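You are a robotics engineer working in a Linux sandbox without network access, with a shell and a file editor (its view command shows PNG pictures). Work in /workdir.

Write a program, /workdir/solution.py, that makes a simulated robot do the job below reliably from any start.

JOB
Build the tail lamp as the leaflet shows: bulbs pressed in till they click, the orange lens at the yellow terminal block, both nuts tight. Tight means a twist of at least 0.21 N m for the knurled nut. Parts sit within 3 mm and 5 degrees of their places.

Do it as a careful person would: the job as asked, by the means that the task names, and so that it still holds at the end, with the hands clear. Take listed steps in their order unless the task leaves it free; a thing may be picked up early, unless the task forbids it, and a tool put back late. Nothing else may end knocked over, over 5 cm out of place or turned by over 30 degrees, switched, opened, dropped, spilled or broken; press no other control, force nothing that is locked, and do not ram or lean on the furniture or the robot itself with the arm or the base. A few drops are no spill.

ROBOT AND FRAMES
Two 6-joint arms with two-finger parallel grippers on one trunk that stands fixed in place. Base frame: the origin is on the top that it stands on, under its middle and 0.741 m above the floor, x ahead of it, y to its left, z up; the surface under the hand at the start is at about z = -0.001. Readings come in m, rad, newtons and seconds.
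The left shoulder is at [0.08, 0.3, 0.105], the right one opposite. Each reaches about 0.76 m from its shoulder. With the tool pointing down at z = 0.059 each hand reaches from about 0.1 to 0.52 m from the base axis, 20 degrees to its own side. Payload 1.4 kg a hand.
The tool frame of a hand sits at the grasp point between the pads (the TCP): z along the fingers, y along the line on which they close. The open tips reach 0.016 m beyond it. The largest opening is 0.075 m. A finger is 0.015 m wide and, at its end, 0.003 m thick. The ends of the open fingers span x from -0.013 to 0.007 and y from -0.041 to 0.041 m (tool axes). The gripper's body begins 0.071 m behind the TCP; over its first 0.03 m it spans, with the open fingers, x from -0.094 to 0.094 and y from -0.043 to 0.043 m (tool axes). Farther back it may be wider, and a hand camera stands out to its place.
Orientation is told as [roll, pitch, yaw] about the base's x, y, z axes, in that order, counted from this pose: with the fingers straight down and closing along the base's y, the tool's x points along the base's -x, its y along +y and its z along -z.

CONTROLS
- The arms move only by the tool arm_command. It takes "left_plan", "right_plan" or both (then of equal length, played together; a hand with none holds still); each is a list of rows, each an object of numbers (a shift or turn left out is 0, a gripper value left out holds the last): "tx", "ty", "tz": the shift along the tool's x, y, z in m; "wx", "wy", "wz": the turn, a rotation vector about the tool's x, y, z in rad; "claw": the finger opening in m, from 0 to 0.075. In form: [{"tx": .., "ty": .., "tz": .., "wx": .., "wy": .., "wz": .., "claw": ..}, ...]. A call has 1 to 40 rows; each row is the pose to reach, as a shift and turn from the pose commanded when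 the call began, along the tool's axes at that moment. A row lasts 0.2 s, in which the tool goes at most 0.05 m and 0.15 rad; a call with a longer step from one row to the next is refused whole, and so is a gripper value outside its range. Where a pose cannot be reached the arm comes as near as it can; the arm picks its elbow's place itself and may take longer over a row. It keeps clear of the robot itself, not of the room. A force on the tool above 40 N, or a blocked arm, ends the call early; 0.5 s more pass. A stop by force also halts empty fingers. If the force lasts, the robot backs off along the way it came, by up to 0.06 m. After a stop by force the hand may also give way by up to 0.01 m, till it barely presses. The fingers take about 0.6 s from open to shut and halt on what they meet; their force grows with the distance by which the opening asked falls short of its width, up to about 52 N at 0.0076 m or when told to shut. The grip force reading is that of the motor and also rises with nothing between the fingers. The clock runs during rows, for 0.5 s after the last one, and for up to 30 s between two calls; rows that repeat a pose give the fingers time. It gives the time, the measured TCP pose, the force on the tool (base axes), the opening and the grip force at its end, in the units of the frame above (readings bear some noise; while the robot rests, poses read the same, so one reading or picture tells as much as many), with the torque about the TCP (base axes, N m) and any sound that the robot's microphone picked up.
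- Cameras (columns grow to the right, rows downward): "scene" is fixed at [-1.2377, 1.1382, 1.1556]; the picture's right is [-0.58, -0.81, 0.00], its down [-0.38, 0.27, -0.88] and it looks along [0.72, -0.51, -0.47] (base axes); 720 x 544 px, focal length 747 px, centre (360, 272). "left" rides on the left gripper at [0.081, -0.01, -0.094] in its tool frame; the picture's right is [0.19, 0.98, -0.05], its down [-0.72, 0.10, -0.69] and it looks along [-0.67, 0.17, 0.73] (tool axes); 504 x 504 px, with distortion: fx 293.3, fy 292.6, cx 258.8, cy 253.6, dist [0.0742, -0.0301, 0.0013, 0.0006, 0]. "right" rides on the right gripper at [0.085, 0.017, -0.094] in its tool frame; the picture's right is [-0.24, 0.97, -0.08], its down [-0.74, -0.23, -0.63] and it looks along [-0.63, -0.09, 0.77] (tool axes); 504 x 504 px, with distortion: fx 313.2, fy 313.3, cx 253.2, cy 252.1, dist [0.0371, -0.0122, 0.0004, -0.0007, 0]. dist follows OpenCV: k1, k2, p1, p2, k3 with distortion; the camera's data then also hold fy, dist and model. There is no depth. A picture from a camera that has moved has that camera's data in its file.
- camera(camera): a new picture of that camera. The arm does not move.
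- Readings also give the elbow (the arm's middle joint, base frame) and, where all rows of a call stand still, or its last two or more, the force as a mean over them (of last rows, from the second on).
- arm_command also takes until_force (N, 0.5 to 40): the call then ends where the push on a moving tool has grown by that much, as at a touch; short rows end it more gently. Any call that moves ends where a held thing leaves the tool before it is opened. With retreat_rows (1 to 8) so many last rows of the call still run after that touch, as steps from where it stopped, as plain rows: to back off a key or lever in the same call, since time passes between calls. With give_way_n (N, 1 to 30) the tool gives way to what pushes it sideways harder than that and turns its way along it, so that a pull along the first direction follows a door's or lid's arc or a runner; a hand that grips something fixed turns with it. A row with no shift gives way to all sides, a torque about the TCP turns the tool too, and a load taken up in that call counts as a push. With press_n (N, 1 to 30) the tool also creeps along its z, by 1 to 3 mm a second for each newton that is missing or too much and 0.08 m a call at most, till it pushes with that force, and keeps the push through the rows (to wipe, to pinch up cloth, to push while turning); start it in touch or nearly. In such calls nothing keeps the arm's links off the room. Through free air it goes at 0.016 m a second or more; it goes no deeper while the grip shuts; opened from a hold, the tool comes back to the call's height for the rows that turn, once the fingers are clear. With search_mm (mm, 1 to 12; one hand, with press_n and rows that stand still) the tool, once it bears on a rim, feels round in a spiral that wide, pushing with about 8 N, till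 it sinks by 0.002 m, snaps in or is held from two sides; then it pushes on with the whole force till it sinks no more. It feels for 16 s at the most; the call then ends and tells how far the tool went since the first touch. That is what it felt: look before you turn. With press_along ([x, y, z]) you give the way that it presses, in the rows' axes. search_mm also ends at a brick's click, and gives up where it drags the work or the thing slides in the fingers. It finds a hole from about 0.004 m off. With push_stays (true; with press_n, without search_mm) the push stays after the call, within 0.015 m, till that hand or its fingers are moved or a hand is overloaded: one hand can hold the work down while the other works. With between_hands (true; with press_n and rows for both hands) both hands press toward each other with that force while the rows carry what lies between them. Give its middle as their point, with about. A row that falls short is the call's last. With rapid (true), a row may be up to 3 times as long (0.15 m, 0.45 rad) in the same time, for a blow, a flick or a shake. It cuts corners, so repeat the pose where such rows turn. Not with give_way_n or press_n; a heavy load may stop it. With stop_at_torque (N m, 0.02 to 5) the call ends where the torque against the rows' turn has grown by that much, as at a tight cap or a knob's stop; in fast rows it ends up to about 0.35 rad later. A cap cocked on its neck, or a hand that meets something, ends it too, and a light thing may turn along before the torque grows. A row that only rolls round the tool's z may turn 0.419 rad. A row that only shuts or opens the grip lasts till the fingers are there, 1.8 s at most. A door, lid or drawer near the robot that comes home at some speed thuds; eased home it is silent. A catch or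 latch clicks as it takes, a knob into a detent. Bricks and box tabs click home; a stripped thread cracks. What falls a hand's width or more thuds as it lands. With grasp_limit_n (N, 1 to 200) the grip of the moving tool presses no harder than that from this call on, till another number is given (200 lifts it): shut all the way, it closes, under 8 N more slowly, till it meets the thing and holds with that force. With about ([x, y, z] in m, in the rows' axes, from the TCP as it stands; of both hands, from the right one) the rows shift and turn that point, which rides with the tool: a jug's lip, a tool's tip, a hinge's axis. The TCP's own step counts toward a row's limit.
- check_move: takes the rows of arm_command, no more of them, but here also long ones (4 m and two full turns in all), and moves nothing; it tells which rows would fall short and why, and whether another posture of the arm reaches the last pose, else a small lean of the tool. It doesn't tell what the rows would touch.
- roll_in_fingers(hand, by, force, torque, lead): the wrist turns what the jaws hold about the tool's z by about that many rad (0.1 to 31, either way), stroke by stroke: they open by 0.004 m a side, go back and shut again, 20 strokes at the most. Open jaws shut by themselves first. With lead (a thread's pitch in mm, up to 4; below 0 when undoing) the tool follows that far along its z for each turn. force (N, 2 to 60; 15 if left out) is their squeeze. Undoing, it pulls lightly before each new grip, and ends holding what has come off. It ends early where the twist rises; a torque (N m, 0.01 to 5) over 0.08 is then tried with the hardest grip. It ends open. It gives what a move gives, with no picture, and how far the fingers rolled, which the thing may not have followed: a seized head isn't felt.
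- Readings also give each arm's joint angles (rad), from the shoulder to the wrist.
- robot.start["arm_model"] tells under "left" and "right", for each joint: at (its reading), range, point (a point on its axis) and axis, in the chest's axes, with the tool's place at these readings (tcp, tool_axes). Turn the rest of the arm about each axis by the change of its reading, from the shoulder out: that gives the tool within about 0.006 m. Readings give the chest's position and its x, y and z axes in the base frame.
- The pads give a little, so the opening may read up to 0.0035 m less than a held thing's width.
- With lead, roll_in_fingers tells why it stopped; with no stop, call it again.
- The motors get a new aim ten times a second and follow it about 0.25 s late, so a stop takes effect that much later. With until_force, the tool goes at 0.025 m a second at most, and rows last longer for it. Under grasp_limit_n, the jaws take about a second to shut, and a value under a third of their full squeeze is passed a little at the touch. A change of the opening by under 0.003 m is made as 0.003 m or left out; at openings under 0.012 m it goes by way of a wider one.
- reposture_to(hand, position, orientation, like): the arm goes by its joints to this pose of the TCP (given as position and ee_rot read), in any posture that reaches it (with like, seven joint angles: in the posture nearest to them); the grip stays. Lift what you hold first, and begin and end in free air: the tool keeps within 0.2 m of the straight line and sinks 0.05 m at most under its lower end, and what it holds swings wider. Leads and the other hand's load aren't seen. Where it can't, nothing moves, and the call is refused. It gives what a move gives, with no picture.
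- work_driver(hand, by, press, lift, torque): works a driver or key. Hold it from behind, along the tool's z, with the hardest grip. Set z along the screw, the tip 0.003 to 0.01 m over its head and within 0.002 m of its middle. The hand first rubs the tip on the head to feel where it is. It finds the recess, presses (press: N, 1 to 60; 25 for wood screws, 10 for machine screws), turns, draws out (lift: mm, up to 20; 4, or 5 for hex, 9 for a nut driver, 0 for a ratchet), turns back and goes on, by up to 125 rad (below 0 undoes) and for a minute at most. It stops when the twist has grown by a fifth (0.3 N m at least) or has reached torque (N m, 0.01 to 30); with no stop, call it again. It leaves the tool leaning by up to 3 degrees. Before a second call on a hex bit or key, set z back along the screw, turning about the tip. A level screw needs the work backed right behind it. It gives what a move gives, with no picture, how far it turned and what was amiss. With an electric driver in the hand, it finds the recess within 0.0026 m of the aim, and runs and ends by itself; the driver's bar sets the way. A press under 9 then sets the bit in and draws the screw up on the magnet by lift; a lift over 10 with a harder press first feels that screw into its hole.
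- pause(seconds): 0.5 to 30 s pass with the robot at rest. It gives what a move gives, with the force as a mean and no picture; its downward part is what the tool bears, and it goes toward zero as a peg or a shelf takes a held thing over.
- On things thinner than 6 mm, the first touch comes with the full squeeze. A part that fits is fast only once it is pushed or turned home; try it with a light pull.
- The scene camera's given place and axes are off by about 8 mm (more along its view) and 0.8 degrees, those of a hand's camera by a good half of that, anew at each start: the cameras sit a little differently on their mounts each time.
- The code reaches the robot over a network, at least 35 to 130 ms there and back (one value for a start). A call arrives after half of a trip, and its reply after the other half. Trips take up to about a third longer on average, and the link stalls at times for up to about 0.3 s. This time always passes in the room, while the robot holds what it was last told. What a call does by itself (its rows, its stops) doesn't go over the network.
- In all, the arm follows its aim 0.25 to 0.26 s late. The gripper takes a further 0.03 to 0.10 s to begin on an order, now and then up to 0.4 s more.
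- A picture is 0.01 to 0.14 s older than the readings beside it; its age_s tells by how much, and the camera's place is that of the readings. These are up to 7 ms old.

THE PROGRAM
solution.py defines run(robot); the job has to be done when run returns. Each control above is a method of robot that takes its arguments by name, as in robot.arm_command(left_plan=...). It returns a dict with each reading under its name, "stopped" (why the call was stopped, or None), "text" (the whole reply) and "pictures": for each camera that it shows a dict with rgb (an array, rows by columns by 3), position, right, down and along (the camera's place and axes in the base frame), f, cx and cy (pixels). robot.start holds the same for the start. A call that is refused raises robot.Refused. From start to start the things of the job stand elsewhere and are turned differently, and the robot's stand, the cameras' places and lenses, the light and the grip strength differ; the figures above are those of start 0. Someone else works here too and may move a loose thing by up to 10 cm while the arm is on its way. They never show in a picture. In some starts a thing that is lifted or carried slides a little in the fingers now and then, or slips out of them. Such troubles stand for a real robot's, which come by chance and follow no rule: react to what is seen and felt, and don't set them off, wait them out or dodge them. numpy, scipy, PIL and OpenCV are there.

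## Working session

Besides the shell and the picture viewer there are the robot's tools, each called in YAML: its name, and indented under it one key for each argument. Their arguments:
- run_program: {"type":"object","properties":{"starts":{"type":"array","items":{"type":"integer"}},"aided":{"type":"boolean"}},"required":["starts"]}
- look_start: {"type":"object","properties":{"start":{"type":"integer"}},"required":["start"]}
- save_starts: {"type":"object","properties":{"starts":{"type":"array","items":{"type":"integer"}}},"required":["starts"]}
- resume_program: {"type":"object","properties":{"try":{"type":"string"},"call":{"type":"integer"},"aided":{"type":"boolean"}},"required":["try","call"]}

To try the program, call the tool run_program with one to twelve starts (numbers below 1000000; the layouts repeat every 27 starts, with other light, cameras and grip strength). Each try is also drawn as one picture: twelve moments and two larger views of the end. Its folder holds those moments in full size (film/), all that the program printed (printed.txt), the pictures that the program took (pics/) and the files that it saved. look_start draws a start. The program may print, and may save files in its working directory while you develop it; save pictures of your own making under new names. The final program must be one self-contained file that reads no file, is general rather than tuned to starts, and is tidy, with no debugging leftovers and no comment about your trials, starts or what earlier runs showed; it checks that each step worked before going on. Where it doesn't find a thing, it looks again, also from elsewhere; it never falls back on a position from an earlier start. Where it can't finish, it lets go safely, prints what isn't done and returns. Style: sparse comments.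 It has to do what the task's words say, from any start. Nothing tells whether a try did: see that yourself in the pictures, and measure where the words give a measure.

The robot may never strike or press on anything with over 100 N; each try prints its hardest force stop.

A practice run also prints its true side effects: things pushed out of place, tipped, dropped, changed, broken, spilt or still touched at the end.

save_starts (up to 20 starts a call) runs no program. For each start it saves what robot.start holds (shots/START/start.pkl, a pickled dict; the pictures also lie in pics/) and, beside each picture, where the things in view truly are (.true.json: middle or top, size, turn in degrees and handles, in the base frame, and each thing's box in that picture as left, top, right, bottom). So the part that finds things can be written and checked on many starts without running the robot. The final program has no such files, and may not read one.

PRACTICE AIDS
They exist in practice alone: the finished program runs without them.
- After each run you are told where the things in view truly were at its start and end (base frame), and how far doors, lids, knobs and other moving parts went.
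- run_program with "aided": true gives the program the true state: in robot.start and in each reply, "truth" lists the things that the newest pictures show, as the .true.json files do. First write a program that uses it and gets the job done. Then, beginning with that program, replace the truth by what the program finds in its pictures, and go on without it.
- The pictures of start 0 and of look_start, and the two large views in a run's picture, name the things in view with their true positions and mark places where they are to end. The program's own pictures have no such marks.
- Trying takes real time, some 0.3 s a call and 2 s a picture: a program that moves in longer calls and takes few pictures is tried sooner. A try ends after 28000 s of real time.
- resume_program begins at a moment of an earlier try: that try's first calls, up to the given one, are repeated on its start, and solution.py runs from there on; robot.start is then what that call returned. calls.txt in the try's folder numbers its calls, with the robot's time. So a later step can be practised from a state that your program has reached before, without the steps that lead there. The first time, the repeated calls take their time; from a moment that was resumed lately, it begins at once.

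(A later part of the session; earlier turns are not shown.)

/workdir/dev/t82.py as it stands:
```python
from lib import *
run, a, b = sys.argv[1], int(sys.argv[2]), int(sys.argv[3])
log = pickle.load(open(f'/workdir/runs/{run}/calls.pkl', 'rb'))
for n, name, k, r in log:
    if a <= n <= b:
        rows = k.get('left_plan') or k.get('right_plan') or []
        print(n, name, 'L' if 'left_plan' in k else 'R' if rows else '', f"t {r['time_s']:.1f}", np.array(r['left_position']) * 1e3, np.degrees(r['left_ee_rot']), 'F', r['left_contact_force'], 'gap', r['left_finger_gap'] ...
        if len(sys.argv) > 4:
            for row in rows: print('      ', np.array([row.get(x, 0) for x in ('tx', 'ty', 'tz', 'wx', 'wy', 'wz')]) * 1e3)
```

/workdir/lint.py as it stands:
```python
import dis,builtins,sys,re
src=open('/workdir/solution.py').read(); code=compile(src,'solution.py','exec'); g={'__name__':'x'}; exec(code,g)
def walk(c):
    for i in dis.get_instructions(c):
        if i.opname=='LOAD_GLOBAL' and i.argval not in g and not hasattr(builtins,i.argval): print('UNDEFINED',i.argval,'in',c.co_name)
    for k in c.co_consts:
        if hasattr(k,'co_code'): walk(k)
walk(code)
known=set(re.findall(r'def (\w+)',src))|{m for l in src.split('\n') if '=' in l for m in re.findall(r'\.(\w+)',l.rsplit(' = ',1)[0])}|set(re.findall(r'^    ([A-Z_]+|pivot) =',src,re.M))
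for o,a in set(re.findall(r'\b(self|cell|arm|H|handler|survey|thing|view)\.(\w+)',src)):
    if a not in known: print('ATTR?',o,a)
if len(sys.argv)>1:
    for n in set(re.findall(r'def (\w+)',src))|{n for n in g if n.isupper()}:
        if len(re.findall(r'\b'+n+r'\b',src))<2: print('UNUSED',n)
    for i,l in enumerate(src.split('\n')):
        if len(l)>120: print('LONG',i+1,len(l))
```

```bash
cd /workdir; ls; cat build.sh; wc src/*; diff -r src src_066 && echo same
```

```text
__pycache__
build.sh
crop.py
crop2.py
dev
ed.py
lg
lint.py
mont.py
pic.py
pics
runs
shots
show_truth.py
sm
smoke.py
solution.py
src
src_038
src_040
src_045
src_053
src_054b
src_055
src_061
src_066
start0
summ.py
tag
v
#!/bin/bash
cd /workdir; cat src/[a-h]_*.py > solution.py
for f in "$@"; do cat dev/$f.py >> solution.py; done
python3 lint.py
   110    411   2923 src/a_geom.py
   267   1713  11781 src/b_shapes.py
   285   1679  14052 src/c_arm.py
   338   2102  16332 src/d_vision.py
   402   2368  20872 src/e_cell.py
   218   1496  12147 src/f_survey.py
   265   1753  14264 src/g_hands.py
   331   1744  15767 src/h_job.py
  2216  13266 108138 total
same
```

```bash
cd /workdir; cat src/h_job.py
```

```text
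# ---------------------------------------------------------------- fitting one part

# Heights of a part's underside above the housing's foot, in mm: seated, on the rim of its entry, and safely past that.
SEAT = {'reflector': 25, 'bulb': 14, 'gasket': 29, 'lens': 28.5, 'bezel': 38, 'nut': 42.8}
RIM = {'reflector': 56, 'bulb': 25, 'gasket': 56, 'lens': 35, 'bezel': 59, 'nut': 56}
ENTERED = {'reflector': 53, 'bulb': 19.5, 'gasket': 53, 'lens': 31, 'bezel': 53, 'nut': 52}
ABOVE = {**dict.fromkeys(PLATES, 100), 'bulb': 50, 'lens': 66, 'nut': 70}
OVERTRAVEL = {'lens': 0.01, 'bulb': 0.01, 'nut': 0.008, **dict.fromkeys(PLATES, 0.016)}
LEAN = {'bulb': 20, 'nut': 0, 'lens': 35, **dict.fromkeys(PLATES, 35)}  # degrees between hand and part at the seat
MOST_LEAD = np.array([0.002, 0.002, 0, 0, 0, 0.015])
TURN_STEP, PITCH = np.pi / 24, 1.0  # rad, mm
TIGHT = 0.21 + 0.1  # N m, with a margin for the noise in the wrist's reading


class Fitting:
    """One step of the leaflet: a part of that name goes into its seat, x mm along the housing."""

    def __init__(self, cell, name, x):
        self.cell, self.hands, self.survey = cell, Hands(cell), Survey(cell)
        self.name, self.kind, self.x = name, name.split()[-1], x
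        self.arm = self.thing = None
        self.attempts, self.felt_home, self.idle_twists = 0, False, [0.1, 0.1]

    def seat(self, thing=None, height=None):
        """The seat in the housing's frame, or a pose at that height over it, turned as near as may be to the thing."""
        R = np.eye(3) if thing is None else (inv(self.cell.housing.T) @ thing.T)[:3, :3]
        R = about(Z, np.pi * (R[0, 0] < 0)) if self.kind in PLATES else swing(R[:, 2], Z) @ R
        return pose(np.array([self.x, 0, height or SEAT[self.kind]]) * self.cell.k, R)

    @property
    def goal(self):
        return self.cell.housing.T @ self.seat()

    @property
    def lift(self):
        return (ABOVE[self.kind] - SEAT[self.kind] - 6) * self.cell.k

    def place_of(self, thing):
        """How far the part is off the seat's axis, and how high its underside is at its lowest and highest, in mm."""
        P = self.cell.housing.local(thing.at(feet(self.kind)))
        off = P - put(self.seat(thing), feet(self.kind) * thing.k) / thing.k
        return norm(off[:, :2], axis=1).max(), P[:, 2].min(), P[:, 2].max()

    def has_entered(self, thing):
        off, _, high = self.place_of(thing)
        return off < 6 and high < ENTERED[self.kind]

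    def is_seated(self, thing, leeway=1.8):
        off, low, high = self.place_of(thing)
        return off < 2.5 and max(high - SEAT[self.kind], SEAT[self.kind] - low) < leeway

    def attempt(self):
        loose = self.find()
        finish = {'bulb': self.click_in, 'nut': self.screw_on}
        if self.kind not in finish and self.is_seated(loose[0]):
            self.thing = loose[0]
            return self.verify()
        self.take(loose)
        if not self.has_entered(self.thing):
            self.hands.lift(self.arm)
            self.hands.check_hold(self.arm, self.cell.photo(self.arm))
            self.bring()
            self.enter()
        finish.get(self.kind, self.lay_in)()
        self.verify()

    def find(self):
        """The loose parts that may serve; one that is already in the seat's entry goes before all others."""
        over_seat = shifted(self.goal, np.outer([0, 3, 6, 12], Z) * MM)
        loose = [thing for thing in self.survey.gather(self.name, over_seat) if thing.seat is None]
        if not loose:
            raise Setback(f'the {self.name} was not found')
        x, y, _ = self.cell.housing.local(loose[0].pivot)
        if self.kind in PLATES and abs(x) < 160 and 25 < abs(y) < 72:
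            self.hands.drag(self.cell.left, loose[0], self.cell.housing.T[:3, 1] * (np.sign(y) * 92 - y) * MM)
            raise Lost(loose[0], 'had fallen against the housing')
        return [thing for thing in loose if self.has_entered(thing)] or loose

    def take(self, loose):
        """Grips a part so that it can go into its seat; if need be, it is first set down in a handier way."""
        for _ in range(4):
            self.arm, self.thing, plan, ready = self.choose(loose)
            self.hands.grasp(self.arm, self.thing, plan)
            if ready:
                return
            self.hands.lift(self.arm)
            if self.thing.axis[2] < -0.5:
                self.hands.hand_over(self.arm)
                self.arm = self.arm.other
            self.hands.set_down(self.arm)
            loose = [self.thing]
            if between(self.thing.axis, Z) > 0.2:
                self.cell.forget(self.thing)
                loose = self.find()
        raise Lost(self.thing, 'cannot be gripped in a way that suits its seat')

    def choose(self, loose):
        """The arm, the part and the grip to use, and whether that grip serves at the seat."""
        cell, hands, bulb = self.cell, self.hands, self.kind == 'bulb'
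        places = hands.resting_places(cell.left, loose[0])
        aims = [(LEAN[self.kind], [self.goal], 0, self.lift), (60 if bulb else 35, places)]
        if self.kind in SLANT:
            aims += [(90, places, SLANT[self.kind]), (180,)]
        elif bulb:
            aims += [(100,)]
        arms = cell.arms[::-1] if self.kind in PLATES else cell.arms
        choosy = bulb or all(thing.fallen for thing in loose)
        for limit, arm, aim in itertools.product([11] * choosy + [np.inf], arms, aims):
            cell.park(arm.other)
            plans = {thing: hands.plan(arm, thing, thing.T, *aim) for thing in loose}
            thing = min(plans, key=lambda thing: plans[thing][0])
            if plans[thing][0] < limit:
                return arm, thing, plans[thing], aim is aims[0] and (bulb or not thing.fallen)
        raise Lost(loose[0], 'cannot be gripped as it lies')

    def bring(self):
        cell, arm = self.cell, self.arm
        cost, poses, _ = self.hands.postures(arm, self.thing, shifted(self.goal, 0.003 * Z), arm.grip[None], self.lift)
        if np.isinf(cost[0]):
            raise Setback(f'the {self.name} cannot be set in as it is held')
        descent = arm.joints_for(shifted(poses[0] @ inv(arm.grip), np.outer([self.lift + 0.003, -0.003], Z)))
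        cell.travel(arm, descent[0])
        self.watch(0.18, descent[1:])

    def watch(self, distance, postures):
        """Takes the other hand's camera to where it sees the seat, clear of the postures that this arm will take."""
        cell, other = self.cell, self.arm.other
        points = put(shifted(self.goal, 0.6 * self.lift * Z), np.vstack([feet(self.kind), ring(35, 0, 4)]) * cell.k)
        azimuth = np.arctan2(*(other.base - points.mean(0))[1::-1])
        self.arm.ahead = postures
        vantages = cell.vantages(other, points, bearing(azimuth, 0.9), distance, ignore=cell.things)
        self.arm.ahead = []
        if len(vantages):
            cell.travel(other, vantages, 0.075)

    def move_to(self, height, beyond=0.0, lead=np.zeros(6)):
        """Moves the part to that height on the seat's axis; if the aim lies beyond it, it may bear on something."""
        T = self.cell.housing.T @ self.seat(self.thing, height)
        tool = shifted(twist(lead, T[:3, 3]) @ T @ inv(self.arm.grip), -beyond * Z)
        self.arm.glide(tool, 0.02 if beyond else 0.03, free=not beyond)

    def enter(self):
        """Lowers the part into its entry; where it lands on the rim, lifts it and aims off against the miss."""
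        arm, thing, rim, lead = self.arm, self.thing, RIM[self.kind], np.zeros(6)
        for _ in range(16):
            self.check_lenses(self.hands.observe(arm))
            off, low, _ = self.place_of(thing)
            if off > 25:
                self.bring()
            elif off > 4 and low < rim + 2:
                arm.rise(0.02)
            elif off > 4 or low > rim + 35:
                self.move_to(np.clip(low, rim + 12, rim + 24))
            else:
                self.move_to(rim + 5, 0, lead)
                self.move_to(rim, OVERTRAVEL[self.kind], lead)
                if self.kind == 'bulb':
                    arm.press(-6 * Z, thing.pivot)
                else:
                    self.hands.observe(arm)
                if self.has_entered(thing):
                    return
                miss = twist_of(thing.T @ inv(self.cell.housing.T @ self.seat(thing, rim)), thing.T[:3, 3])
                lead = np.clip(lead - 0.5 * miss, -MOST_LEAD, MOST_LEAD)
                self.move_to(rim + 14)
        raise Setback(f'the {self.name} does not go in')

    def check_lenses(self, views):
        """Till the bezel is on, the lenses lie loose and may be knocked off."""
        for lens in [part for part in self.cell.lamp if part.kind == 'lens' and self.kind != 'nut']:
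            share, count = support(lens, views, self.cell.things)
            if count > 40 and share < 0.25:
                raise Lost(lens, 'is no longer in its seat')

    def lay_in(self):
        """Lowers the part to its seat; where it hangs on something, shifts it this way and that."""
        for shift in np.vstack([0 * Z, ring(0.003, 0, 4), ring(0.005, 0, 6)]):
            lead = np.r_[shift, 0, 0, 0]
            if shift.any():
                self.move_to(np.mean(self.place_of(self.thing)[1:]) + 1, 0.001, lead)
            self.move_to(SEAT[self.kind], 0.003, lead)
            if self.place_of(self.thing)[2] < SEAT[self.kind] + 6:
                break
        self.hands.release(self.arm)

    def click_in(self):
        """Presses harder and harder till the bulb clicks; if it stays silent, its height has to show that it is home."""
        arm = self.arm
        pressed = all(arm.clicked or arm.press(-force * Z, self.thing.pivot) for force in (8, 13, 18, 23, 28))
        tool = arm.tool
        self.hands.release(arm)
        self.felt_home |= arm.clicked
        if not pressed:
            self.cell.failed_grips.append(tool)
            raise Lost(self.thing, 'could not be pressed home')

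    def arc(self):
        """The hand's poses, seen from the nut, along the longest free clockwise turn about it."""
        cell, arm = self.cell, self.arm
        tools = pose(R=about(Z, np.arange(0, 6.28, TURN_STEP))) @ inv(grips(self.thing, 0)[0][0])
        q = arm.joints_for(self.thing.T @ tools)
        order = np.argsort(-q[:, 5] * arm.axes[5, 2])
        free = (arm.leeway(q) > 0.08) & (cell.clearance(arm, q, arm.gap, [self.thing], cell.table) > 0.003)
        longest = max(np.split(order, np.flatnonzero(~free[order])), key=len)[1:]
        if len(longest) < 5:
            raise Setback('there is no room to turn the nut')
        return tools[longest]

    def screw_on(self):
        cell, arm, nut = self.cell, self.arm, self.thing
        self.hands.release(arm)
        cell.park(arm.other)
        start = np.mean(self.place_of(nut)[1:])
        nut.T = cell.housing.T @ self.seat(height=start)
        arc, gap = self.arc(), arm.gap
        advance = PITCH * (len(arc) - 1) * TURN_STEP / (2 * np.pi)
        cell.travel(arm, arm.joints_for(shifted(nut.T @ arc[0], 0.025 * Z)))
        cell.anchor([cell.photo(arm)])
        for height in np.arange(start, SEAT['nut'] - 5, -advance):
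            nut.T = cell.housing.T @ self.seat(height=max(height, SEAT['nut']))
            tools = nut.T @ arc
            arm.glide(tools[0], 0.03)
            arm.settle(tools[0], [PAD], ROUGH, 3)
            stroke = arm.joints_for(tools)
            self.felt_home = self.turn_nut(stroke[1:], height - advance < SEAT['nut'] + 0.3)
            if self.felt_home:
                self.hands.let_go(arm, gap)
                return self.watch(0.18, [])
            arm.fingers(gap)
            arm.trace(stroke[-2::-1])
        raise Lost(nut, 'does not get tight')

    def turn_nut(self, stroke, near):
        """Turns with a light grip or, near the seat, firmly and step by step; tells whether the nut is tight."""
        arm, idle, twists = self.arm, np.median(self.idle_twists), [0]
        near = near or self.idle_twists[-1] > idle + 0.08
        arm.fingers(0, 200 if near else 18)
        for part in stroke[:, None] if near else [stroke]:
            if abs(arm.gap + 0.0015 - WIDTH['nut'] * self.cell.k) > 0.003 or not arm.trace(part, free=False):
                raise Lost(self.thing, 'has slipped from the fingers')
            (twists if near else self.idle_twists).append(arm.moment[2])
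            if np.mean(twists[-2:]) > idle + TIGHT:
                return True
        return False

    def verify(self):
        """Checks with both cameras that the part is in its seat; from then on it counts as part of the lamp."""
        cell, thing = self.cell, self.thing
        views = [cell.photo(arm) for arm in cell.arms]
        thing.seat = self.seat(thing)
        thing.ride(cell.housing)
        cell.anchor(views)
        share = track(thing, views, cell.things, spread(0.0002, 0.002, 0.015, 0.003), draws=400, count=2)
        enough, leeway = (0.35, 4.5) if self.felt_home else (0.45, 1.8)
        if share < enough or not self.is_seated(thing, leeway):
            raise Lost(thing, 'does not sit in its place')


# ---------------------------------------------------------------- the job

class Job:
    STEPS = ([('reflector', 0)] + [('bulb', x) for x in SOCKETS] + [('gasket', 0)] + list(zip(LENSES, SOCKETS))
             + [('bezel', 0)] + [('nut', x) for x in STUDS])
    ATTEMPTS = 12

    def __init__(self, robot):
        self.cell = Cell(robot)
        self.hands = Hands(self.cell)
        self.fittings = [Fitting(self.cell, *step) for step in self.STEPS]

    @property
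    def undone(self):
        return [fitting for fitting in self.fittings if fitting.thing not in self.cell.lamp]

    def prepare(self):
        calibration = Calibration(self.cell)
        calibration.run()
        Survey(self.cell).run([view for view, *_ in calibration.sightings])

    def work(self):
        troubled = False
        while self.undone:
            fitting = self.undone[0]
            fitting.attempts += 1
            if fitting.attempts > self.ATTEMPTS:
                raise Setback('too many attempts failed')
            try:
                if troubled:
                    self.recover()
                fitting.attempt()
                troubled = False
            except (Setback, self.cell.robot.Refused) as setback:
                print(f'Setback: {setback}.')
                self.cell.forget(getattr(setback, 'thing', None))
                troubled = True

    def recover(self):
        """Gets both hands empty and up in free air; what they held has to be found again."""
        cell = self.cell
        for arm in cell.arms:
            thing = arm.held
            if self.hands.holds(arm):
                arm.relax()
                if cell.clearance(arm, arm.q[None], arm.gap, floor=cell.table)[0] < 0.005:
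                    self.hands.lift(arm)
                cell.park(arm.other)
                self.hands.set_down(arm)
            elif arm.tool[2, 3] < cell.floor + 0.05:
                self.hands.let_go(arm, arm.gap + 0.008)
            arm.held = None
            cell.forget(thing)

    def withdraw(self):
        for arm in self.cell.arms[::-1] * 2:
            try:
                self.recover()
                self.cell.park(arm)
            except (Setback, self.cell.robot.Refused) as reason:
                print(f'While withdrawing: {reason}.')


def run(robot):
    job = Job(robot)
    try:
        job.prepare()
        job.work()
    except (Setback, robot.Refused) as reason:
        print(f'Stopped: {reason}.')
    job.withdraw()
    missing = ', '.join(fitting.name for fitting in job.undone)
    print(f'Not fitted: {missing}.' if missing else 'The tail lamp is built.')
```

```bash
cd /workdir; grep -n -i "snap\|click" runs/066_start254/log.txt | head -20; cd dev; python3 t82.py 066_start254 340 380 | cut -c1-220
```

```text
35:212 arm_command {'heard': 'snap'}
50:273 arm_command {'heard': 'snap'}
343 arm_command L t 488.6 [249.1  88.3  98.8] [ -2.01  -5.73 -40.79] F [2.6, -2.7, 1.7] gap 0.0224 None
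345 arm_command R t 493.6 [249.1  88.3  98.7] [ -2.01  -5.73 -40.68] F [1.6, -1.7, 0.8] gap 0.0224 None
346 pause  t 494.6 [249.1  88.3  98.7] [ -2.01  -5.73 -40.68] F [2.2, -1.3, 1.3] gap 0.0224 None
347 pause  t 495.7 [249.1  88.3  98.7] [ -2.01  -5.73 -40.68] F [3.6, -2.3, 0.5] gap 0.0224 None
350 arm_command L t 498.3 [251.1  90.8  77.6] [ -1.78  -6.82 -40.91] F [1.9, -3.0, 1.2] gap 0.0224 None
351 arm_command L t 500.1 [249.3  90.1  72.4] [ -1.83  -6.82 -41.08] F [2.1, -1.1, 11.0] gap 0.0224 None
353 arm_command L t 501.1 [249.7  91.   72.4] [ -1.72  -6.99 -41.08] F [-1.0, 2.1, 8.1] gap 0.0224 None
354 arm_command L t 502.7 [251.2  90.6  85.3] [ -1.89  -6.99 -41.2 ] F [-1.2, 0.9, -3.4] gap 0.0224 None
355 pause  t 503.8 [251.2  90.7  85.4] [ -1.89  -6.99 -41.2 ] F [-0.7, -0.7, -1.4] gap 0.0224 None
358 arm_command L t 506.1 [251.9  90.   78.1] [ -1.49  -7.39 -41.37] F [0.9, -0.4, 1.6] gap 0.0224 None
359 arm_command L t 508.0 [252.3  90.8  62.1] [ -1.66  -7.33 -41.48] F [-0.1, 0.1, 1.1] gap 0.0224 None
361 arm_command L t 508.9 [252.1  91.3  61. ] [ -1.38  -7.22 -41.6 ] F [0.8, -0.3, 7.0] gap 0.0224 None
363 arm_command L t 509.7 [252.5  91.6  60.7] [ -1.38  -7.22 -41.6 ] F [1.8, -1.5, 11.6] gap 0.0224 None
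365 arm_command L t 510.6 [252.3  91.7  60. ] [ -1.32  -7.22 -41.6 ] F [0.5, -0.6, 16.2] gap 0.0224 None
367 arm_command L t 511.4 [252.4  91.8  59.1] [ -1.32  -7.33 -41.6 ] F [-1.5, -1.0, 21.0] gap 0.0224 None
369 arm_command L t 512.2 [251.   93.3  57. ] [ -1.2   -6.93 -41.6 ] F [-1.7, -0.1, 24.0] gap 0.0224 None
371 arm_command L t 513.3 [250.1  93.8  54.4] [ -1.2   -6.59 -41.65] F [-0.2, -0.9, 28.6] gap 0.0224 None
372 arm_command L t 514.9 [251.5  90.9  60. ] [ -1.49  -7.79 -41.6 ] F [0.0, -0.1, 4.4] gap 0.0224 None
373 arm_command L t 516.0 [251.5  90.8  60. ] [ -1.49  -7.79 -41.6 ] F [0.4, 1.1, 0.7] gap 0.0337 None
374 arm_command L t 517.8 [250.4  90.4  89. ] [ -1.6   -7.79 -41.83] F [-0.5, 0.6, -3.0] gap 0.0337 None
375 pause  t 518.9 [250.4  90.4  89. ] [ -1.6   -7.79 -41.83] F [0.6, 0.3, -1.7] gap 0.0337 None
379 arm_command L t 524.0 [217.4 491.8 130.2] [ 0.    1.32 50.08] F [-0.3, -1.8, -1.0] gap 0.0337 None
```

```bash
cd /workdir; cat src/c_arm.py
```

```text
# ---------------------------------------------------------------- one arm

class Arm:
    """Kinematics and motion. Joint angles are as the motors read them; poses are the calibrated ones."""
    JOINTS = [0, 1, 3, 4, 5, 6]
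    SQUARE = np.array([0, 0, 1, 1, 1, 0]) * np.pi / 2
    ELBOW_NEARLY_STRAIGHT = 0.42
    STIFFNESS = np.array([80, 80, 80, 10, 10, 10])  # N m per rad
    DRAG = np.array([4.5, 3.5, 2.8, 5.5, 7, 6.5]) * 1e-3  # rad
    DRAG_UNDER_WEIGHT = np.array([0, 1.06, 1.1, 2.1, 8.3, 0]) * 1e-3  # rad per N m
    SCATTER = 0.002
    SAG = np.array([0, 0.7, 1.5, 4.1, 5.5, 0]) * 1e-3  # rad per N m that the motors don't see
    PLAY_UNDER_WEIGHT = np.array([0, 4.5, 0, 1.9, 2.6, 0]) * 1e-3
    PLAY = np.array([2.8, 0.7, 0.2, 0.4, 0.9, 1.0]) * 1e-3

    def __init__(self, robot, side):
        self.robot, self.side, self.other = robot, side, None
        start = robot.start
        model = start['arm_model'][side]
        self.limits = np.array(model['range'])[self.JOINTS]
        self.limits[2, 0] = self.ELBOW_NEARLY_STRAIGHT
        self.measure_links(model, np.array(start['chest position']))
        self.read(start)
        self.aim, self.play, self.bias = self.q.copy(), np.zeros(6), np.zeros(6)
        self.mount = inv(self.reading) @ View(start['pictures'][side]).T
        self.stand, self.offset, self.trim = np.eye(4), np.zeros(6), np.eye(4)
        self.mask_margin = 14
        self.held = self.grip = None
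        self.clicked = self.placed = False
        self.at_rest = True
        self.unsure, self.ahead = 0.0, []

    def measure_links(self, model, chest):
        T, points, axes = np.eye(4), [], []
        for j, angle in zip(self.JOINTS, self.SQUARE):
            point, axis = model['point'][j] + chest, unit(np.array(model['axis'][j]))
            points.append(put(T, point))
            axes.append(T[:3, :3] @ axis)
            T = T @ twist(np.r_[0, 0, 0, axis * (angle - model['at'][j])], point)
        self.points, self.axes = np.array(points), np.round(axes)
        self.home = pose(put(T, model['tcp'] + chest), FINGERS_DOWN)
        self.points[4] = self.points[5] = [points[5][0], points[5][1], points[4][2]]
        self.base = self.points[0] * [1, 1, 0]

    def links(self, q):
        T, frames = np.eye(4), []
        for j in range(6):
            R = about(self.axes[j], q[..., j] - self.SQUARE[j])
            T = T @ pose(self.points[j] - R @ self.points[j], R)
            frames.append(T)
        return frames

    def forward(self, q):
        return self.links(q)[5] @ self.home

    def jacobian(self, q, point):
        frames = self.links(q)
        axes = np.array([T[:3, :3] @ a for T, a in zip(frames, self.axes)])
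        points = np.array([put(T, p) for T, p in zip(frames, self.points)])
        return np.vstack([np.cross(axes, point - points).T, axes.T])

    def inverse(self, T):
        M = T @ inv(self.home)
        shoulder, elbow, wrist, hub = (complex(p[0], -p[2]) for p in self.points[1:5] - self.base)
        w = put(M, self.points[4]) - self.base
        heading = np.arctan2(w[..., 1], w[..., 0])
        R = about(Z, -heading) @ M[..., :3, :3]
        pitch = np.arctan2(R[..., 0, 2], R[..., 2, 2])
        goal = np.hypot(w[..., 0], w[..., 1]) - 1j * w[..., 2] - (hub - wrist) * np.exp(1j * pitch) - shoulder
        upper, fore = elbow - shoulder, wrist - elbow
        cosine = (abs(goal) ** 2 - abs(upper) ** 2 - abs(fore) ** 2) / (2 * abs(upper * fore))
        bend = np.arccos(np.clip(cosine, -1, 1)) - np.angle(fore / upper)
        lean = np.angle(goal / (upper + fore * np.exp(1j * bend)))
        angles = [heading, lean, bend, pitch - lean - bend, -np.arcsin(np.clip(R[..., 1, 2], -1, 1)),
                  np.arctan2(R[..., 1, 0], R[..., 1, 1])]
        return np.stack(angles, -1) * self.axes.sum(1) + self.SQUARE

    def weight(self, q):
        frames = self.links(q)
        P = [put(T, p) for T, p in zip(frames, self.points)]
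        masses = [(0, P[0]), (1.3, (P[1] + P[2]) / 2), (1.0, (P[2] + P[3]) / 2), (0.45, (P[3] + P[4]) / 2),
                  (0.4, P[5]), (0.8, put(frames[5] @ self.home, [-0.04, 0, -0.1]))]
        moments = [np.cross(sum(m * (at - P[j]) for m, at in masses[j:]), -9.81 * Z) for j in range(6)]
        return np.stack([(T[..., :3, :3] @ a * M).sum(-1) for T, a, M in zip(frames, self.axes, moments)], -1)

    def friction(self, q):
        """How far each joint trails its aim."""
        return self.DRAG + self.DRAG_UNDER_WEIGHT * np.abs(self.weight(q))

    def burden(self, q):
        """How far the joints' aims have to lead to bear what is held."""
        if self.held is None:
            return np.zeros(6)
        J = self.jacobian(q + self.offset, (self.tool_at(q) @ self.grip)[:3, 3])
        return J[2] * WEIGHT.get(self.held.kind, 0) / self.STIFFNESS

    def sag(self, q):
        torque = self.weight(q)
        return self.SAG * torque + self.PLAY_UNDER_WEIGHT * np.tanh(torque / 0.1)

    def tool_at(self, q):
        return self.trim @ self.stand @ self.forward(q + self.offset + self.sag(q))

    def joints_for(self, T):
        q = self.inverse(inv(self.trim @ self.stand) @ T) - self.offset
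        return q - self.sag(q)

    @property
    def tool(self):
        return self.tool_at(self.q + self.play)

    def leeway(self, q):
        """The least room that a joint has to its end."""
        return np.minimum(q - self.limits[:, 0], self.limits[:, 1] - q).min(-1)

    def feasible(self, q, margin=0.02):
        return np.clip(q, self.limits[:, 0] + margin, self.limits[:, 1] - margin)

    def balls(self, q, gap):
        """Centres and radii of balls that stand for the hand and the arm; the camera's comes first."""
        frames = [self.trim @ self.stand @ T for T in self.links(q + self.offset + self.sag(q))]
        hand = np.vstack([[*put(self.mount, -0.013 * Z), 0.019], hand_balls(gap)])
        shoulder, elbow, wrist, hub = self.points[1:5]
        steps = np.linspace(0, 1, 6)[:, None]
        arm = [put(frames[1], shoulder + steps * (elbow - shoulder)),
               put(frames[2], wrist + steps * (elbow - wrist) * X), put(frames[3], [hub + 0.06 * X, wrist + 0.04 * X])]
        centres = np.concatenate([put(frames[5] @ self.home, hand[:, :3])] + arm, -2)
        return centres, np.r_[hand[:, 3], np.full(14, 0.042)]

    def claimed(self):
        """The balls for the arm as it stands and in the postures that it is about to take."""
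        centres, radii = self.balls(np.vstack([self.q, *self.ahead]), self.gap)
        return centres.reshape(-1, 3), np.tile(radii, len(centres))

    def read(self, reply):
        value = lambda name: np.array(reply[f'{self.side}_{name}'], float)
        self.reading = pose(value('position'), Rotation.from_euler('xyz', value('ee_rot')).as_matrix() @ FINGERS_DOWN)
        self.q = self.inverse(self.reading)
        self.gap, self.force, self.moment = float(value('finger_gap')), value('contact_force'), value('moment')

    def listen(self, reply):
        self.clicked |= any(sound in str(reply.get('heard')) for sound in ('snap', 'click'))
        return reply

    def note(self, reply):
        self.read(self.listen(reply))
        if self.held:
            self.held.T = self.tool @ self.grip
        return reply

    def rows(self, aims):
        relative = inv(self.forward(self.aim)) @ self.forward(np.array(aims))
        turns = turn_of(relative)
        for before, v in zip(turns, turns[1:]):
            if norm(v - before) > np.pi:
                v -= 2 * np.pi * unit(v)
        keys = ('tx', 'ty', 'tz', 'wx', 'wy', 'wz')
        return [dict(zip(keys, row)) for row in np.c_[relative[:, :3, 3], turns].round(7).tolist()]

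    def command(self, rows, **options):
        """Tells whether all rows were carried out. After a stop, the motors of both arms aim at where they are."""
        self.placed = self.at_rest = False
        reply = self.note(self.robot.arm_command(**{self.side + '_plan': rows}, **options))
        halted = [self, self.other] if reply['stopped'] else [self] * ('out of reach' in reply['text'])
        for arm in halted:
            arm.note(reply)
            arm.aim, arm.unsure = arm.q.copy(), 0.8
        return not halted

    def rest(self):
        if not self.at_rest:
            self.note(self.robot.pause(seconds=0.5))
            self.at_rest = True

    def send(self, aims, claw=None, **options):
        for first in range(0, len(aims), 40):
            part = aims[first:first + 40]
            rows = [row if claw is None else dict(row, claw=float(claw)) for row in self.rows(part)]
            if not self.command(rows, **options):
                return False
            self.aim = np.array(part[-1])
            self.play = -self.PLAY * np.tanh((self.aim - self.q) / 0.003)
        return True

    def allows(self, aims):
        rows = self.rows(np.array(aims)[np.linspace(0, len(aims) - 1, min(len(aims), 16)).astype(int)])
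        try:
            return 'fall short' not in self.listen(self.robot.check_move(**{self.side + '_plan': rows}))['text']
        except self.robot.Refused:
            return False

    def ramp(self, aim, step=0.02):
        return list(np.linspace(self.aim, aim, int(np.abs(aim - self.aim).max() / step) + 2)[1:])

    def paced(self, way, speed):
        """Joint waypoints spaced out into rows that start and end gently."""
        way = np.vstack([self.q, way])
        dense = np.vstack([np.linspace(a, b, 8, endpoint=False) for a, b in zip(way, way[1:])] + [way[-1]])
        T = self.forward(dense)
        effort = np.maximum(norm(np.diff(T[:, :3, 3], axis=0), axis=1) / (0.2 * speed),
                            norm(turn_of(inv(T[:-1]) @ T[1:]), axis=1) / 0.1)
        effort = np.r_[0, np.cumsum(effort + 1e-9)]
        count = int(effort[-1]) + 3
        pace = np.minimum(np.minimum(np.arange(count), np.arange(count)[::-1]) + 1, 3)
        marks = np.cumsum(pace) / pace.sum() * effort[-1]
        return np.array([np.interp(marks, effort, dense[:, j]) for j in range(6)]).T

    def follow(self, way, speed=0.15, **options):
        return self.trace(self.paced(way, speed), **options)

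    def trace(self, path, claw=None, free=True, **options):
        """Moves through postures, one a row, each joint's aim leading by what its friction takes."""
        lead, aims = np.zeros(6), []
        for before, q, band in zip(np.vstack([self.q, path]), path, self.friction(path)):
            lead = np.clip(lead + 2 * (q - before), -band, band)
            aims.append(q + lead + self.bias)
        done = self.send(self.ramp(aims[0], 0.04) + aims[1:], claw, **options)
        if done and free:
            off = self.q + self.bias - self.aim
            off = np.where(np.abs(lead) >= band, self.q - path[-1], off - np.clip(off, -band, band))
            self.aim += self.unsure * off  # a stop leaves the commanded pose only roughly known
            self.bias -= 0.35 * (1 - self.unsure) * off
            self.unsure /= 1 + self.unsure
        return done

    def glide(self, T, speed=0.06, **options):
        way = self.joints_for(line(self.tool, T))
        if self.leeway(way[-1]) < 0:
            raise Setback('a pose is out of reach')
        return self.follow(way, speed, **options)

    def rise(self, by, speed=0.04, free=True):
        self.follow(self.feasible(self.joints_for(line(self.tool, shifted(self.tool, by * Z)))), speed, free=free)

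    def press(self, force, point):
        """Bears with that force on what the hand touches at the point, if the arm can in its posture."""
        lead = self.jacobian(self.q + self.offset, point)[:3].T @ force / self.STIFFNESS
        aims = self.ramp(self.q + self.bias + lead + np.clip(lead, -self.friction(self.q), self.friction(self.q)))
        return self.allows(aims) and self.send(aims)

    def relax(self):
        self.send(self.ramp(self.q + self.bias))

    def miss(self, T, points, tolerance):
        """How far points that ride with the tool are from where T has them, in tolerances, and its Jacobian.

        The tolerances are: sideways, in height, and in angle.
        """
        across, height, angle = tolerance
        now = put(self.tool, points)
        jacobians = [self.jacobian(self.q + self.offset, p) for p in now]
        W = np.diag(1 / np.array([across, across, height] * len(now) + [angle] * 3))
        return (W @ np.r_[(put(T, points) - now).ravel(), turn_of(T @ inv(self.tool))],
                W @ np.vstack([J[:3] for J in jacobians] + [jacobians[0][3:]]))

    def error(self, T, points, tolerance):
        return norm(self.miss(T, points, tolerance)[0].reshape(-1, 3), axis=1).max()

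    def settle(self, T, points, tolerance, tries=12, free=True):
        """Nudges as few joints as will do, till the points are within the tolerance."""
        extra = np.zeros(6)
        for _ in range(tries):
            if self.error(T, points, tolerance) < 1:
                return True
            miss, J = self.miss(T, points, tolerance)
            options = []
            for use in itertools.islice(itertools.product((0, 1), repeat=6), 1, None):
                A = J * use
                step = np.linalg.solve(A.T @ A + 200 * np.eye(6), A.T @ miss)
                options.append((-((A @ step - miss) ** 2).sum() - 0.4 * ((A * self.SCATTER) ** 2).sum(), step))
            step, before = best_of(options, 1)[0], self.q
            way = np.sign(step)
            lead = way * (self.friction(before) - 0.5 * self.SCATTER) + np.where(extra * way > 0, extra, 0)
            self.send([before + self.bias + step + lead])
            moved = self.q - before
            stuck = (way != 0) & (moved * way < 0.0008)
            extra = np.clip(np.where(stuck, extra + 0.0015 * way, 0), -0.006, 0.006)
            if free:
                self.bias -= np.where(stuck | (way == 0), 0, 0.2 * (moved - step))
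        return self.error(T, points, tolerance) < 1

    def fingers(self, gap, force=200):
        self.command([dict(claw=float(np.clip(gap, 0, 0.075)))] * 2, grasp_limit_n=force)
```

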